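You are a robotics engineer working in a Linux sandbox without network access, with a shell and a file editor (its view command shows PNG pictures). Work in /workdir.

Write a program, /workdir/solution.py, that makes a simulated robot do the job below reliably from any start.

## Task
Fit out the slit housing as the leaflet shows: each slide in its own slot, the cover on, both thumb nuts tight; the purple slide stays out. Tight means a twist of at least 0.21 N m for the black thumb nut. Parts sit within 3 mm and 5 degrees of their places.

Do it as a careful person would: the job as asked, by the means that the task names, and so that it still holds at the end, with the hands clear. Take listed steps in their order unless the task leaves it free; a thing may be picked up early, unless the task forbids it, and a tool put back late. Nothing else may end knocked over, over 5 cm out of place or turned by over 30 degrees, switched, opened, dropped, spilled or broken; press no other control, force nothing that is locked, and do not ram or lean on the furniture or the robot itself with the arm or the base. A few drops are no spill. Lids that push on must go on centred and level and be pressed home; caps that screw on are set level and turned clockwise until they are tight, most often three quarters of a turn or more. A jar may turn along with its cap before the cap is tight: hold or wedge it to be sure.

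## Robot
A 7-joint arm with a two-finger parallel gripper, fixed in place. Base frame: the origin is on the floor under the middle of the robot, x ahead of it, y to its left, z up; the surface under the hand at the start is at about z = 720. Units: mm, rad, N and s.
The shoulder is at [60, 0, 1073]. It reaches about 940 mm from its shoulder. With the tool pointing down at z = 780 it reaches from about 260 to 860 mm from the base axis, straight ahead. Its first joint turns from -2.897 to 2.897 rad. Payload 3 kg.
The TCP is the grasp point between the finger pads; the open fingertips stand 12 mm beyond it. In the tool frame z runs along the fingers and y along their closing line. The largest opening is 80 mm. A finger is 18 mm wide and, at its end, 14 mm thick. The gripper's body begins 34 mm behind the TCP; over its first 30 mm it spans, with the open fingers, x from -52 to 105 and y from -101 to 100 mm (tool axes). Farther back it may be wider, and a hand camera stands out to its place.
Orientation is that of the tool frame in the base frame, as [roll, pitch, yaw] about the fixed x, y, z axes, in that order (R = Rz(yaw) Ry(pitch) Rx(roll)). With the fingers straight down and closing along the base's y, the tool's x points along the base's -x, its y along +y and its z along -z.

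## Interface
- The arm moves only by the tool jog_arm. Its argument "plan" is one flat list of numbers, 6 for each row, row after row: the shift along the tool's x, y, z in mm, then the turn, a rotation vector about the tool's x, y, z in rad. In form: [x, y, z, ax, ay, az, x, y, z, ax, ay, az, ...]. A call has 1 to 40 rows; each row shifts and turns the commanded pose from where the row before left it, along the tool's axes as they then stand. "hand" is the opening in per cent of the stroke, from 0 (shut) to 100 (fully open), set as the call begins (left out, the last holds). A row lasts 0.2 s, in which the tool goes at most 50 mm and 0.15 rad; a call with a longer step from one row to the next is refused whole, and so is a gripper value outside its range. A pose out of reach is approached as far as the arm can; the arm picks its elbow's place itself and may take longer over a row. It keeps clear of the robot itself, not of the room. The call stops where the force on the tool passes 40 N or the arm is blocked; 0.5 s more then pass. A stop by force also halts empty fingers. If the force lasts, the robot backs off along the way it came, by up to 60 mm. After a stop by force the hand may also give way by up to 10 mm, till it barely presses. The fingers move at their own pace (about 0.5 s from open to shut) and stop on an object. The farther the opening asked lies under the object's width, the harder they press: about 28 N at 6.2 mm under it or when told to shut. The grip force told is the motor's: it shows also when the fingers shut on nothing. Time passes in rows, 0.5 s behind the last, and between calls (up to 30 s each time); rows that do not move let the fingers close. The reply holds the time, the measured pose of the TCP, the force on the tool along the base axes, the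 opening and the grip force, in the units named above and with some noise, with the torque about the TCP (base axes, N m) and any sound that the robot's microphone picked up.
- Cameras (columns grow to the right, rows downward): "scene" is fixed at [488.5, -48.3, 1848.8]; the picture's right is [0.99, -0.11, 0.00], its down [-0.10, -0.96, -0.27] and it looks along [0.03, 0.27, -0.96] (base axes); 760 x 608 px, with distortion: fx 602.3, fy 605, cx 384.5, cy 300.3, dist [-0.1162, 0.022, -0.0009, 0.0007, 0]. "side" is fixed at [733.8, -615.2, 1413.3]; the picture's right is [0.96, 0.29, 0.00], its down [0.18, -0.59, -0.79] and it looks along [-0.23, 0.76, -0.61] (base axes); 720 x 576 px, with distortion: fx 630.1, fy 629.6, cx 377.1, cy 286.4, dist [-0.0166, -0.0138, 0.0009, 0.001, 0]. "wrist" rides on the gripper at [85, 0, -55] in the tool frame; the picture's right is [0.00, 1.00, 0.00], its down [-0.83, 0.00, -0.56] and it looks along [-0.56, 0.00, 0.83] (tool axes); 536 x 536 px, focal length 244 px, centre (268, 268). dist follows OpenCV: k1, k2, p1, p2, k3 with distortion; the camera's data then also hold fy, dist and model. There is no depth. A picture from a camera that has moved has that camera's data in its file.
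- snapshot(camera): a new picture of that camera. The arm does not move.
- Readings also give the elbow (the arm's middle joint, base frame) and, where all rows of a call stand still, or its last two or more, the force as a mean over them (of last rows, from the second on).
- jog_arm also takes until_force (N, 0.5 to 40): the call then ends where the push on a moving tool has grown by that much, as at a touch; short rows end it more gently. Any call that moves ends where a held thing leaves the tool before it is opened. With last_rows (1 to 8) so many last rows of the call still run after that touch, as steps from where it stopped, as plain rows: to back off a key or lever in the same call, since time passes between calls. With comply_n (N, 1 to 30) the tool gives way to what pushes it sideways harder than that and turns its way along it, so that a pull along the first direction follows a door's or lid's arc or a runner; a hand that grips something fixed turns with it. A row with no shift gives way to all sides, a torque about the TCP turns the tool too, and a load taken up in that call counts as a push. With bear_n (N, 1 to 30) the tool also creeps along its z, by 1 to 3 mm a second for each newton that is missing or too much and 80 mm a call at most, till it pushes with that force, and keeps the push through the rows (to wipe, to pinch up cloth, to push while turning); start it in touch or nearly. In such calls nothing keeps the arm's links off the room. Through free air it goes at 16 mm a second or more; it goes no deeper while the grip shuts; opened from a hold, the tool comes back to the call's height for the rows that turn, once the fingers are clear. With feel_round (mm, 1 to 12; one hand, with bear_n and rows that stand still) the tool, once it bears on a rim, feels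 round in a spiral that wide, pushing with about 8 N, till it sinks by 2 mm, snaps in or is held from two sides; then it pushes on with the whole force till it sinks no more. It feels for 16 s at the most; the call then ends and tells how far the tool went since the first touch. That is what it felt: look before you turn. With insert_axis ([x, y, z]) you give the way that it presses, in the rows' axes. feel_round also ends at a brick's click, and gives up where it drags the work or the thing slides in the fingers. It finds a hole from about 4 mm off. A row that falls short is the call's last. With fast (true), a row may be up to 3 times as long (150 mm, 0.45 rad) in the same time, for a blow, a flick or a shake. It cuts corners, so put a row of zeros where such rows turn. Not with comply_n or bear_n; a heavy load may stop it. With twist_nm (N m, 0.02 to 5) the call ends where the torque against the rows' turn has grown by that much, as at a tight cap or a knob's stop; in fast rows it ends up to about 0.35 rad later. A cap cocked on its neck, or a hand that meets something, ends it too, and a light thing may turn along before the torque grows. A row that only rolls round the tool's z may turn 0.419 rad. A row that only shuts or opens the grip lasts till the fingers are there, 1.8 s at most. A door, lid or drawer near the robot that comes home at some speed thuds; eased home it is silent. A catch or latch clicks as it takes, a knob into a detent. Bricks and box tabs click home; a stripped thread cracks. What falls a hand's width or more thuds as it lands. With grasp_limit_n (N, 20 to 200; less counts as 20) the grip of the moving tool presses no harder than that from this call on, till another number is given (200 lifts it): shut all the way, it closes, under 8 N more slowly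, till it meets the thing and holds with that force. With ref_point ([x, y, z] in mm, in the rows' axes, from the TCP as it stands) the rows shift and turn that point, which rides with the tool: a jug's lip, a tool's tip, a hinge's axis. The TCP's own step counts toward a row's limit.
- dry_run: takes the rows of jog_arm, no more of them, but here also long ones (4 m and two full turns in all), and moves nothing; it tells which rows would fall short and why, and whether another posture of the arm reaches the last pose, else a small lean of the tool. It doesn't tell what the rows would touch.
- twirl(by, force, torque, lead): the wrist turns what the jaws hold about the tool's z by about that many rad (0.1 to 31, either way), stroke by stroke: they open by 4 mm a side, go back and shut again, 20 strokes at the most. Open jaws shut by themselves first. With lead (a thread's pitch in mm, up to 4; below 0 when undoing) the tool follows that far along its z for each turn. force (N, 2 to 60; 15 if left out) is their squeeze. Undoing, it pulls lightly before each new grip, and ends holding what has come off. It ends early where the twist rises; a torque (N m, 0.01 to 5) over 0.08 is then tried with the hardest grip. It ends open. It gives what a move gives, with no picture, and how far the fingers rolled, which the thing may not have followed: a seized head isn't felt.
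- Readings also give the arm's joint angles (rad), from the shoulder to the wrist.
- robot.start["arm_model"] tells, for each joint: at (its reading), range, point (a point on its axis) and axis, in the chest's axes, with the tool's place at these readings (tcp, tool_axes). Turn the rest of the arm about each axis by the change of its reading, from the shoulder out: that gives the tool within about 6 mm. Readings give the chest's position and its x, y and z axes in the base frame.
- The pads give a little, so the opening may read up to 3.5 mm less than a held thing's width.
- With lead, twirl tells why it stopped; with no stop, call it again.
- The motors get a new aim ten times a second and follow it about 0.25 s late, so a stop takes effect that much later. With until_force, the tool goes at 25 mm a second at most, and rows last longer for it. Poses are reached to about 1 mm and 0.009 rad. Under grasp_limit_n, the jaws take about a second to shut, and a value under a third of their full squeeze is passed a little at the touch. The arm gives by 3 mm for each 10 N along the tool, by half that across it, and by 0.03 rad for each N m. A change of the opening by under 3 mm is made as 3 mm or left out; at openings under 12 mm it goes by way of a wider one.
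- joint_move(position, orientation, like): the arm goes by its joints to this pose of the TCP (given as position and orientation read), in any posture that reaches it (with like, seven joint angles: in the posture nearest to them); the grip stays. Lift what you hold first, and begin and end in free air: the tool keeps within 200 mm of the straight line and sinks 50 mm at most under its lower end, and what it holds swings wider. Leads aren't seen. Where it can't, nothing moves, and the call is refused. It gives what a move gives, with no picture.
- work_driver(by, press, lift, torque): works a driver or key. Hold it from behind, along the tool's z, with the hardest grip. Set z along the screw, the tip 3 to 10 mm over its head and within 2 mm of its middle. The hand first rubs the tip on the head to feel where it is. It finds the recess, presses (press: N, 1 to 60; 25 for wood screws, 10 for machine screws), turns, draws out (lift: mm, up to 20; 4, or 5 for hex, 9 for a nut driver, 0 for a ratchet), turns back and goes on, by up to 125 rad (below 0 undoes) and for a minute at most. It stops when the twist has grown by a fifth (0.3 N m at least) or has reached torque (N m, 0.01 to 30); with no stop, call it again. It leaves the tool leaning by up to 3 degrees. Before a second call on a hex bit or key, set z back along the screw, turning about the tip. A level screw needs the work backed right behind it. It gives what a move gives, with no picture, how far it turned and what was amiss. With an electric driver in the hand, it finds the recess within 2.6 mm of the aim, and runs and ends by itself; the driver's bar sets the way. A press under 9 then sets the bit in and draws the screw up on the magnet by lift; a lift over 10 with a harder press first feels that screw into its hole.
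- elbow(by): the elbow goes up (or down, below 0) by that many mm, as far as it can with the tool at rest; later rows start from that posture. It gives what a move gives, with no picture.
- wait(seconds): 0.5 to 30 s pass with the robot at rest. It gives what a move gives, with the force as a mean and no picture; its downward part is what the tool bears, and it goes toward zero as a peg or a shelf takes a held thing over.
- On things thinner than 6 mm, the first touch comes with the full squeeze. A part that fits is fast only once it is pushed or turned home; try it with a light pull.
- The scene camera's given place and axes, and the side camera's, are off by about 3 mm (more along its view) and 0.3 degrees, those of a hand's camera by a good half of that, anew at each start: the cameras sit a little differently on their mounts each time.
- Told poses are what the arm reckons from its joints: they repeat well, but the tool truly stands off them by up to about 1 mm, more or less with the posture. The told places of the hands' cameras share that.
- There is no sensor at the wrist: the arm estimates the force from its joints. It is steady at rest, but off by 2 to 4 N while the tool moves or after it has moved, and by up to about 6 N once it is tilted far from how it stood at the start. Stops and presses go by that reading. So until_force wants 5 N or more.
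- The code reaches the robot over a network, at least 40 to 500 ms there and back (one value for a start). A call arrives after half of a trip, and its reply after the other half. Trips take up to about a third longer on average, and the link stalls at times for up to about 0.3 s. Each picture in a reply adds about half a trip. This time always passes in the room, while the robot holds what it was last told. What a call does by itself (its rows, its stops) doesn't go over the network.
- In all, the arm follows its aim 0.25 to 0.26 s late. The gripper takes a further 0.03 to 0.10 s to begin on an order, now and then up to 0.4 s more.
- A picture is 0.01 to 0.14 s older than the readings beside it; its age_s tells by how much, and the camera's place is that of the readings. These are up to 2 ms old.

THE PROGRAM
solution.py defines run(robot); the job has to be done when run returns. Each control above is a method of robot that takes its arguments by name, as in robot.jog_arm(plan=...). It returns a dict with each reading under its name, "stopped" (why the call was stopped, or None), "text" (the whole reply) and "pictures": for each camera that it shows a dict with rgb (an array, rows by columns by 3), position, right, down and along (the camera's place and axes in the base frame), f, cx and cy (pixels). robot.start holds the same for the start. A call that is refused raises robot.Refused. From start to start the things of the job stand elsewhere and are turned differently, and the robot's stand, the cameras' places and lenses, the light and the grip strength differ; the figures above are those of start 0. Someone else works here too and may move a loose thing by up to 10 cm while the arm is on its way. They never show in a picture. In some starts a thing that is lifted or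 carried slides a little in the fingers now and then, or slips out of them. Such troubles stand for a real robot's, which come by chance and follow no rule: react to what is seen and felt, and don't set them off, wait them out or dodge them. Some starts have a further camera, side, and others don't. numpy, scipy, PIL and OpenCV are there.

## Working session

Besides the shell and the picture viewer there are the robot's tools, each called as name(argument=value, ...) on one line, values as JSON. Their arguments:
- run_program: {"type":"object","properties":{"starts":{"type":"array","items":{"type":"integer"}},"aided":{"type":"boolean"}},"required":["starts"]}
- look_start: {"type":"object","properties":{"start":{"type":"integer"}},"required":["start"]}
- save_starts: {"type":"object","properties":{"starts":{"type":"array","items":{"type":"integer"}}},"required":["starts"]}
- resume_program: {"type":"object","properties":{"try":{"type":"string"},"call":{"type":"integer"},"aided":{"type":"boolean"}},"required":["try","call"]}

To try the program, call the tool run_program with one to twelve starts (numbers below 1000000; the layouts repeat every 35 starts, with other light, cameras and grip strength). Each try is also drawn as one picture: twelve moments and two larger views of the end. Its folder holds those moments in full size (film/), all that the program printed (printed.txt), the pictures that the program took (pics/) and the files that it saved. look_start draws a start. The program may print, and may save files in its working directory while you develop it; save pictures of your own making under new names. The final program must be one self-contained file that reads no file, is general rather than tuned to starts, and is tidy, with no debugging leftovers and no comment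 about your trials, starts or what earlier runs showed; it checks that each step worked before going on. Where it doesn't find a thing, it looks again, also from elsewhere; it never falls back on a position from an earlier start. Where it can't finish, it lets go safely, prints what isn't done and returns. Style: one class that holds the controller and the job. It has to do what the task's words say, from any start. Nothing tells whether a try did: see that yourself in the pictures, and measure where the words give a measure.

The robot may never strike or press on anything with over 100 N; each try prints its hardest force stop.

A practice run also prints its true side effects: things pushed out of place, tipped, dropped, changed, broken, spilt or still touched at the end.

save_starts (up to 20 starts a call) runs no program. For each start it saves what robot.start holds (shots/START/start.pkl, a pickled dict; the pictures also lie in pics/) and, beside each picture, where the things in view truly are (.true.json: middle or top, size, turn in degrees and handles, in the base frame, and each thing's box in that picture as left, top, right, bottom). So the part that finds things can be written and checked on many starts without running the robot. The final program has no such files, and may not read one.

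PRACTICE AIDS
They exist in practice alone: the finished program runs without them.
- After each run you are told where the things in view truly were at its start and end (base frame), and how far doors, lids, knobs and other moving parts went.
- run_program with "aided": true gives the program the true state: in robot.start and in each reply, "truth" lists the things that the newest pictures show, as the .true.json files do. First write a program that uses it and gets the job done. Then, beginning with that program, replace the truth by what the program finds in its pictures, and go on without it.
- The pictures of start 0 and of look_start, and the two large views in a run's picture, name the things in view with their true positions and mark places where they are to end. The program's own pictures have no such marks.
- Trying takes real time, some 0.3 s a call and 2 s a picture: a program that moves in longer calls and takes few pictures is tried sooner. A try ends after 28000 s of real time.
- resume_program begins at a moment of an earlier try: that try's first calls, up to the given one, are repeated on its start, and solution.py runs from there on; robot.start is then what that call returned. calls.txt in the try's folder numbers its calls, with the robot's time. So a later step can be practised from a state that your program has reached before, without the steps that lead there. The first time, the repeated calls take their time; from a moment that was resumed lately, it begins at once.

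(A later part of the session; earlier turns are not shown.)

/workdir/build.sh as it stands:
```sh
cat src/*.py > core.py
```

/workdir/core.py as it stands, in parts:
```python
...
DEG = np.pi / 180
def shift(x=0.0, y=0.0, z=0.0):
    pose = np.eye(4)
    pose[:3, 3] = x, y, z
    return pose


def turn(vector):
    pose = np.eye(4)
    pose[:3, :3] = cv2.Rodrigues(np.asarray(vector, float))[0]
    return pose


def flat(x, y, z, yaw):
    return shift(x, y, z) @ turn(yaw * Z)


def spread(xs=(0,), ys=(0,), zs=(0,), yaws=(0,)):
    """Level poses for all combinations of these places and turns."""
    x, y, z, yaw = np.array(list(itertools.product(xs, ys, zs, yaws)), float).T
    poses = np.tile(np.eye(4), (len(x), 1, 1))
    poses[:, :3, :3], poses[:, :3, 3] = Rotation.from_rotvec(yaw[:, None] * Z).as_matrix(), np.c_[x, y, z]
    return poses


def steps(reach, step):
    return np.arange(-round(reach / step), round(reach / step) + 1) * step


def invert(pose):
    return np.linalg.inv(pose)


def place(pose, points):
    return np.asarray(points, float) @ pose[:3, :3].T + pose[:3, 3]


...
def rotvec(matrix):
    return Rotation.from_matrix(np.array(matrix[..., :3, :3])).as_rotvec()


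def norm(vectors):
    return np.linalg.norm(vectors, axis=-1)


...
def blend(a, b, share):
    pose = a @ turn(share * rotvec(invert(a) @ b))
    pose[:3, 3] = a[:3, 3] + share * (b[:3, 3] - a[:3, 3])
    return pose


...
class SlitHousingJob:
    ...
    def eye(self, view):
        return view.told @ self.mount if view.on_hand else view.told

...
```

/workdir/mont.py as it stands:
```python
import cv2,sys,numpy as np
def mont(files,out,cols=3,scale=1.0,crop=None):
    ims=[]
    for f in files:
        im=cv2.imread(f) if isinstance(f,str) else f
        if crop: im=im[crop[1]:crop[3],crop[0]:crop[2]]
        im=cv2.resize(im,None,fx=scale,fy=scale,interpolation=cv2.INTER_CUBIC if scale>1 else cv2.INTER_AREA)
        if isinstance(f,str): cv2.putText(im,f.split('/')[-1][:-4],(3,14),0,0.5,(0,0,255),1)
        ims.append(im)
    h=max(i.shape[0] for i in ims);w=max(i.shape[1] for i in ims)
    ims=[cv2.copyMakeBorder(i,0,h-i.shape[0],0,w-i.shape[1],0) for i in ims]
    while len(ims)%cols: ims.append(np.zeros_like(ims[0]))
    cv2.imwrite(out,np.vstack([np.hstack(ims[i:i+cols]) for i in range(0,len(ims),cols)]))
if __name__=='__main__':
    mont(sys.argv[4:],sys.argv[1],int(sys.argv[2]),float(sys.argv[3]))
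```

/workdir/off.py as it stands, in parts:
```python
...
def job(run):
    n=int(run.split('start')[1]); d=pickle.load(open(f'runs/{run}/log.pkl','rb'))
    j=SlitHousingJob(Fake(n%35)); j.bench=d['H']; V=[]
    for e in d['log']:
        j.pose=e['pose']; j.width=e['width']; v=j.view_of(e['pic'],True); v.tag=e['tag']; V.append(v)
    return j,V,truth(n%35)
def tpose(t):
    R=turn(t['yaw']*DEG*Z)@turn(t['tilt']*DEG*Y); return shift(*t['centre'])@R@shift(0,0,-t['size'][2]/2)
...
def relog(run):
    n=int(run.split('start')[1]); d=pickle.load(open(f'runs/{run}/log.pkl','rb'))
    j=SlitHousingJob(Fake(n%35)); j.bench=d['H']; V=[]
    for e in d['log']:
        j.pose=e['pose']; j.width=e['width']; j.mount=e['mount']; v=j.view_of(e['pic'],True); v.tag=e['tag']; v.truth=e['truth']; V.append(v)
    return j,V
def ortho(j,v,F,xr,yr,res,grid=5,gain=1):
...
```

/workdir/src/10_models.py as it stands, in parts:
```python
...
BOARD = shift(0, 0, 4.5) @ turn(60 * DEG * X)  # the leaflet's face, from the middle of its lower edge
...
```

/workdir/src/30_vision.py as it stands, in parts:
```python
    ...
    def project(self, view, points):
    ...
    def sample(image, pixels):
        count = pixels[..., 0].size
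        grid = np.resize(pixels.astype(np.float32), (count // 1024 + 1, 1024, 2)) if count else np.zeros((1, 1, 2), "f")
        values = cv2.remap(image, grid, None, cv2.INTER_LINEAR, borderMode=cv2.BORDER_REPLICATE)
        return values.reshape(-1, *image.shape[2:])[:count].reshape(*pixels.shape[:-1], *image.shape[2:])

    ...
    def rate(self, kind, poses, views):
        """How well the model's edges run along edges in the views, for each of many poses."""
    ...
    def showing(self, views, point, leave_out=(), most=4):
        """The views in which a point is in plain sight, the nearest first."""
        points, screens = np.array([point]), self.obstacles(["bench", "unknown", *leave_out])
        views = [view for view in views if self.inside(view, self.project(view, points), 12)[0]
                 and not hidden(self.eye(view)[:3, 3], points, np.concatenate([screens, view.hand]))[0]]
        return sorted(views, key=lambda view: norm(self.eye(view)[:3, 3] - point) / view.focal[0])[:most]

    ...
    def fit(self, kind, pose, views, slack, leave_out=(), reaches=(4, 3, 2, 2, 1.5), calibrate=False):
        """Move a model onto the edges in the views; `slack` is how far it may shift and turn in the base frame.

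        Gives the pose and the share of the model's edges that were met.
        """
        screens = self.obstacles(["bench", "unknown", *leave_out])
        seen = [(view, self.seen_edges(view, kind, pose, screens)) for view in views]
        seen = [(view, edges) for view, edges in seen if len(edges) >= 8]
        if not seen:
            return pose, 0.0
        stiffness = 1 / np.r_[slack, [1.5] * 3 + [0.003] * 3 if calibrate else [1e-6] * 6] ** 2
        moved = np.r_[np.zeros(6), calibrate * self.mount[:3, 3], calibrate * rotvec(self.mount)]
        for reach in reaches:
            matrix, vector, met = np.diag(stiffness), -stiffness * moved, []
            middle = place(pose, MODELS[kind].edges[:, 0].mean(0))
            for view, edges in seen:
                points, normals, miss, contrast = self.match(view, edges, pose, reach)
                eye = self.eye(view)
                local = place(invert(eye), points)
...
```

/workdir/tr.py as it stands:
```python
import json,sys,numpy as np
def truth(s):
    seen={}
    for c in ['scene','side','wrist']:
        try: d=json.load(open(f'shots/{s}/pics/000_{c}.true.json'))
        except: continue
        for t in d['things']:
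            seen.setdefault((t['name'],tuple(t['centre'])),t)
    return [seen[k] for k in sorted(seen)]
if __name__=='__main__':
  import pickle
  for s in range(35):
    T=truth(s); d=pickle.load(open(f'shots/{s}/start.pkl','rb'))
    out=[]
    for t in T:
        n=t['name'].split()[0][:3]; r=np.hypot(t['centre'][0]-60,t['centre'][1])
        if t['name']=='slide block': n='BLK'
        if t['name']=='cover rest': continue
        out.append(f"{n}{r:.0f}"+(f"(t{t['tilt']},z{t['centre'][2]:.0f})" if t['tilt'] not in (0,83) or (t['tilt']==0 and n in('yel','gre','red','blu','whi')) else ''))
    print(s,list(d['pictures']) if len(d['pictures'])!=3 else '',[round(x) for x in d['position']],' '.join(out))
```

View /workdir/v/a.png

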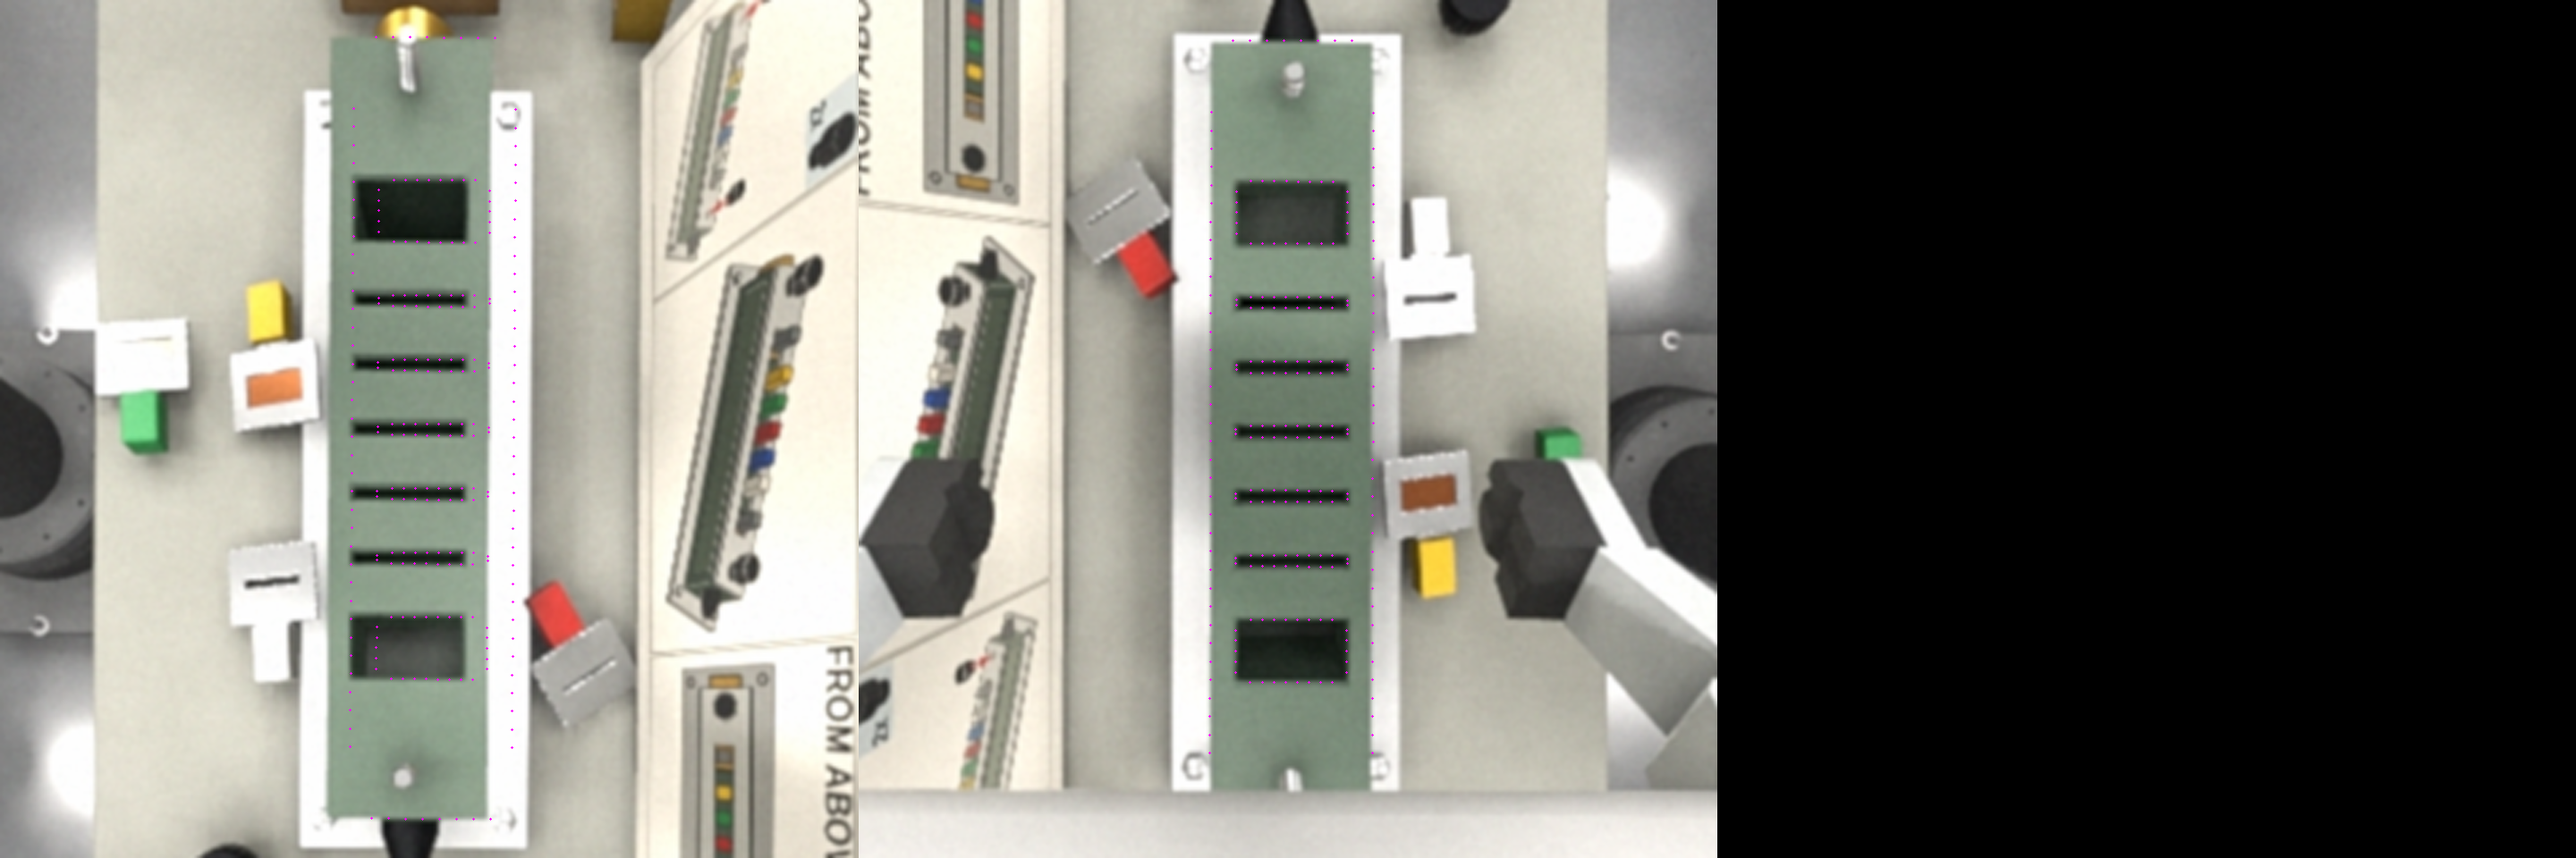

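```bash
cd /workdir; sed -i 's/\[1.5\] \* 3 + \[0.003\] \* 3/[2.0] * 3 + [0.003] * 3/' src/30_vision.py; sh build.sh; cat > t1.py <<'E'
from off import *
import time
def housing(j,V):
    H=j.bench; P=H@spread(steps(36,3),steps(21,3),yaws=steps(5,1)*DEG); Hs=[]
    for v in (V[4],V[7]):
        r=j.rate('housing',P,[v]); Hs.append(j.fit('housing',P[r.argmax()],[v],[10,10,1e-3,1e-4,1e-4,.05])[0])
    H=blend(*Hs,0.5); j.mount=shift(*((H-Hs[0])[:3,3]@V[4].told[:3,:3]))
    for it in range(2):
        H,sc=j.fit('housing',H,V,[10,10,1,1e-4,1e-4,.05],reaches=(3,2,2,1.5,1.5) if it==0 else (2,1.5,1.5),calibrate=True)
    j.bench=H
    return H,sc,r.max()
if __name__=='__main__':
  C={}; ims=[]
  for n in range(12):
    j,V,T=job(f'009_start{n}'); t=time.time(); H0=j.bench
    H,sc,r=housing(j,V)
    print(n,round(time.time()-t,1),(invert(H0)@H)[:3,3],round(r,2),round(sc,2),j.mount[:3,3],rotvec(j.mount)/DEG,V[0].image[:1,:1].shape and j.grey)
    for t in T:
        nm=t['name'].split()[0]; P=tpose(t)
        if t['name'].endswith('slide'): p=place(P,[0,0,47])+(0,0,5)
        elif nm=='brass': p=place(P,[0,0,20])
        elif nm=='black': p=place(P,[0,0,24])
        elif nm=='slide': p=place(P,[0,28,32])
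        else: continue
        for v in j.showing(V[:9],p,most=3): C.setdefault(nm,[]).append(j.sample(v.rgb,j.project(v,np.array([p])))[0])
    if n in (0,3): ims.append(ortho(j,V[9],H@shift(30,100,0)@BOARD,(-230,230),(-20,200),0.4,20))
  for k,c in C.items():
    c=np.array(c); s=c.sum(1,keepdims=True); print(k,len(c),'chroma',np.percentile(c/s,[10,50,90],axis=0).round(2).tolist(),'level',np.percentile(c.max(1),[5,25,50,75,95]))
  mont(ims,'v/a.png',1)
E
python3 t1.py
```

```text
0 1.2 [ 1.07 -4.34  0.3 ] 0.71 0.85 [ 0.35 -2.59 -2.04] [-0.01  0.08  0.04] [168.26 155.81 140.19]
1 0.8 [ 7.05 -0.38 -0.44] 0.63 0.85 [ 0.63 -0.1  -1.01] [ 0.07  0.18 -0.2 ] [160.63 158.84 155.27]
2 0.7 [-1.63  0.66 -0.73] 0.75 0.81 [-0.57 -1.75 -1.58] [-0.16  0.12  0.07] [141.   140.07 132.98]
3 0.7 [ 3.66 -0.31  0.02] 0.75 0.76 [-0.89 -1.45 -0.97] [0.1  0.08 0.04] [153.66 147.72 134.51]
4 0.9 [17.14  4.76 -0.49] 0.73 0.82 [ 1.64 -0.96  1.43] [ 0.07  0.16 -0.04] [163.76 155.59 144.97]
5 1.0 [3.82 6.65 0.41] 0.78 0.84 [ 1.09 -1.21 -0.9 ] [-0.07  0.07 -0.1 ] [135.08 132.59 128.79]
6 0.8 [-1.2   0.22 -0.13] 0.7 0.83 [-0.32 -0.62 -0.54] [ 0.02 -0.04 -0.04] [167.35 161.88 140.96]
7 0.8 [-0.5   4.97  0.44] 0.71 0.84 [ 1.25  0.89 -0.55] [-0.17  0.11  0.09] [158.75 152.17 143.79]
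8 0.7 [-3.53 -7.23  0.21] 0.73 0.81 [ 2.99  1.68 -3.01] [ 0.15  0.18 -0.14] [165.18 160.26 147.08]
9 0.7 [ 7.49  3.91 -0.54] 0.74 0.75 [ 0.71 -0.1   0.2 ] [-0.1   0.13  0.2 ] [148.66 137.53 126.26]
10 0.8 [8.19 8.98 0.51] 0.7 0.82 [-1.28 -0.5   1.56] [-0.21 -0.03 -0.03] [133.91 124.07 111.75]
11 0.6 [-11.91   5.71   0.3 ] 0.76 0.68 [0.87 9.33 2.37] [-0.04  0.11  0.33] [145.95 144.82 131.2 ]
black 68 chroma [[0.31, 0.32, 0.35], [0.32, 0.32, 0.36], [0.32, 0.33, 0.37]] level [0.14 0.22 0.25 0.27 0.32]
blue 36 chroma [[0.15, 0.28, 0.37], [0.18, 0.28, 0.54], [0.3, 0.32, 0.58]] level [0.98 1.15 1.23 1.35 1.43]
brass 72 chroma [[0.34, 0.33, 0.15], [0.44, 0.37, 0.19], [0.48, 0.38, 0.33]] level [0.35 0.53 0.61 0.68 0.91]
green 36 chroma [[0.19, 0.33, 0.3], [0.21, 0.48, 0.31], [0.32, 0.5, 0.35]] level [0.76 0.95 1.01 1.1  1.17]
purple 19 chroma [[0.32, 0.22, 0.39], [0.32, 0.24, 0.44], [0.34, 0.26, 0.46]] level [1.   1.09 1.17 1.28 1.34]
red 36 chroma [[0.32, 0.19, 0.18], [0.6, 0.2, 0.2], [0.63, 0.33, 0.35]] level [1.01 1.19 1.28 1.34 1.55]
slide 21 chroma [[0.41, 0.33, 0.24], [0.42, 0.33, 0.25], [0.43, 0.34, 0.26]] level [0.89 1.01 1.05 1.1  1.14]
white 36 chroma [[0.32, 0.33, 0.34], [0.32, 0.33, 0.35], [0.33, 0.33, 0.35]] level [1.17 1.42 1.57 1.66 1.74]
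yellow 36 chroma [[0.32, 0.33, 0.09], [0.47, 0.4, 0.13], [0.49, 0.41, 0.35]] level [1.05 1.39 1.5  1.55 1.7 ]
```

View /workdir/v/a.png

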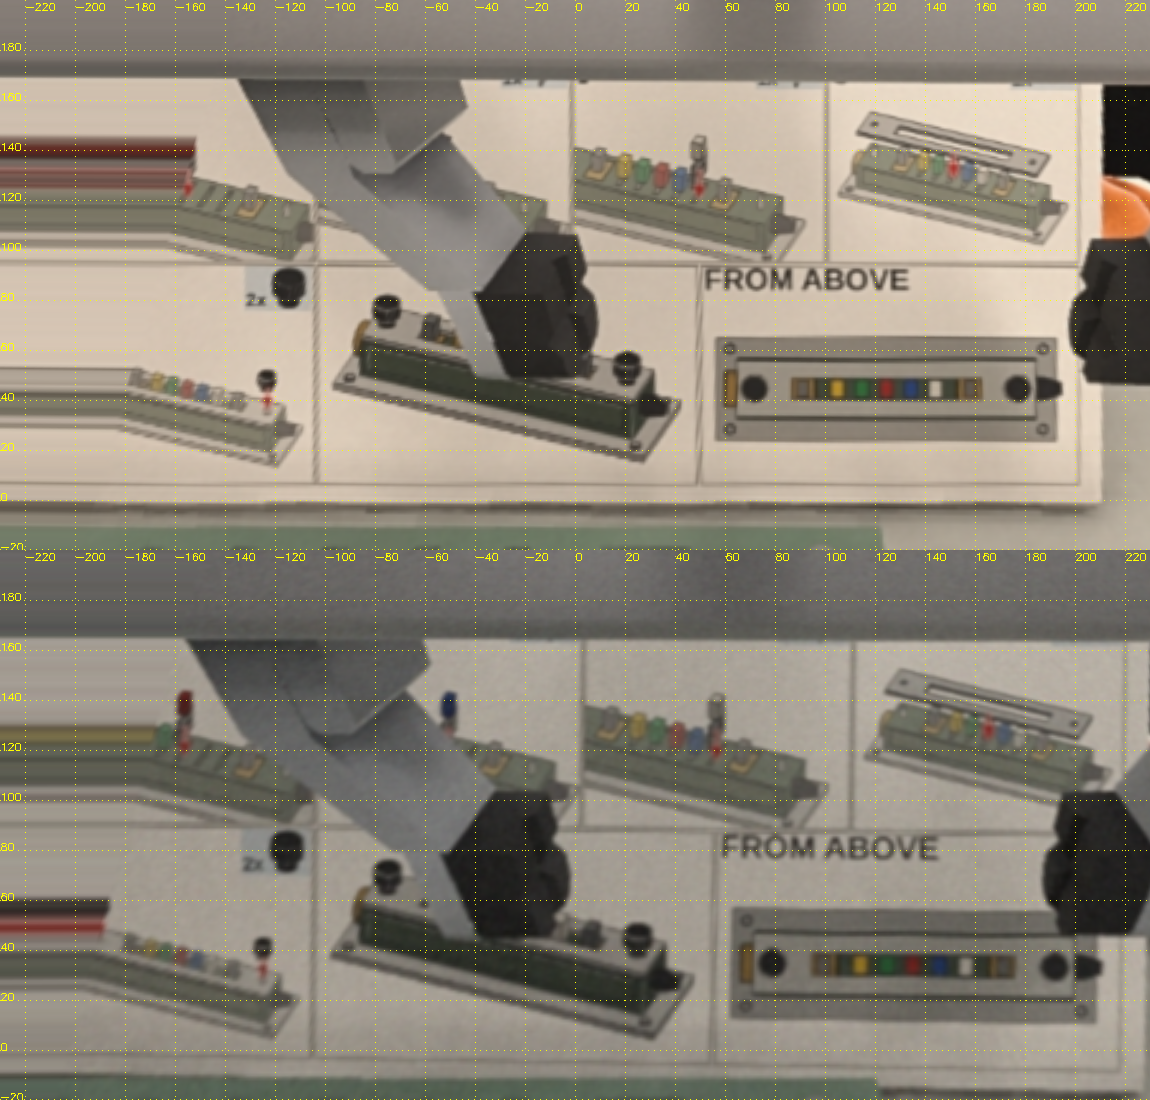

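```bash
cd /workdir; cat > t2.py <<'E'
from off import *
j,V=relog('012_start9'); H=j.bench
print([(i,v.tag) for i,v in enumerate(V)])
def side(v,c,xr,yr,res,g=2,gain=2):
    d=j.eye(v)[:3,3]-c; yaw=np.arctan2(d[1],d[0]); F=flat(*c,yaw+np.pi/2)@turn(np.pi/2*X)
    print('elev',np.degrees(np.arctan2(d[2],np.hypot(*d[:2]))),norm(d))
    return ortho(j,v,F,xr,yr,res,g,gain)
n2=np.array([558,57,720.]); n1=np.array([774,-41,720.])
ims=[side(V[4],n2,(-22,22),(-16,44),.1,4),side(V[5],n2,(-22,22),(-16,44),.1,4),side(V[9],n1,(-22,22),(-16,44),.1,4),side(V[11],place(H,[127.5,0,56]),(-22,22),(-16,44),.1,4,1),side(V[9],place(H,[127.5,0,56]),(-22,22),(-16,44),.1,4,1),
 ortho(j,V[9],H@shift(127.5,0,56),(-22,22),(-30,30),.1,4),ortho(j,V[10],V[10].tool@turn(np.pi*Y)@shift(0,0,1),(-22,22),(-30,30),.1,4,2.5),side(V[15],place(H,[127.5,0,56]),(-22,22),(-16,44),.1,4,2)]
mont(ims,'v/a.png',4)
R=tpose([t for t in V[8].truth if 'rest' in t['name']][0])@turn(np.pi/2*Z)
j2,V2,T=job('009_start9')
cv2.imwrite('v/b.png',np.vstack([ortho(j,V[9],R@shift(0,0,14),(-130,130),(-50,50),.25,10),ortho(j,V[5],R@shift(0,0,14),(-130,130),(-50,50),.25,10)]))
E
python3 t2.py
```

```text
[(0, 'pre cassette 2'), (1, 'lift cassette 2'), (2, 'over'), (3, 'up'), (4, 'pre cover'), (5, 'lift cover'), (6, 'over'), (7, 'in'), (8, 'up'), (9, 'pre nut 2'), (10, 'lift nut 2'), (11, 'over'), (12, 'in'), (13, 'tw'), (14, 'tw'), (15, 'tw')]
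elev 49.86715059840525 171.46168938063968
elev 53.72255748994285 186.79956216354415
elev 22.18163975084109 344.841811740193
elev 49.539165201371304 129.72831033195612
elev 48.803631876524726 99.27933012714557
elev 44.40215123611536 118.4796302191252
```

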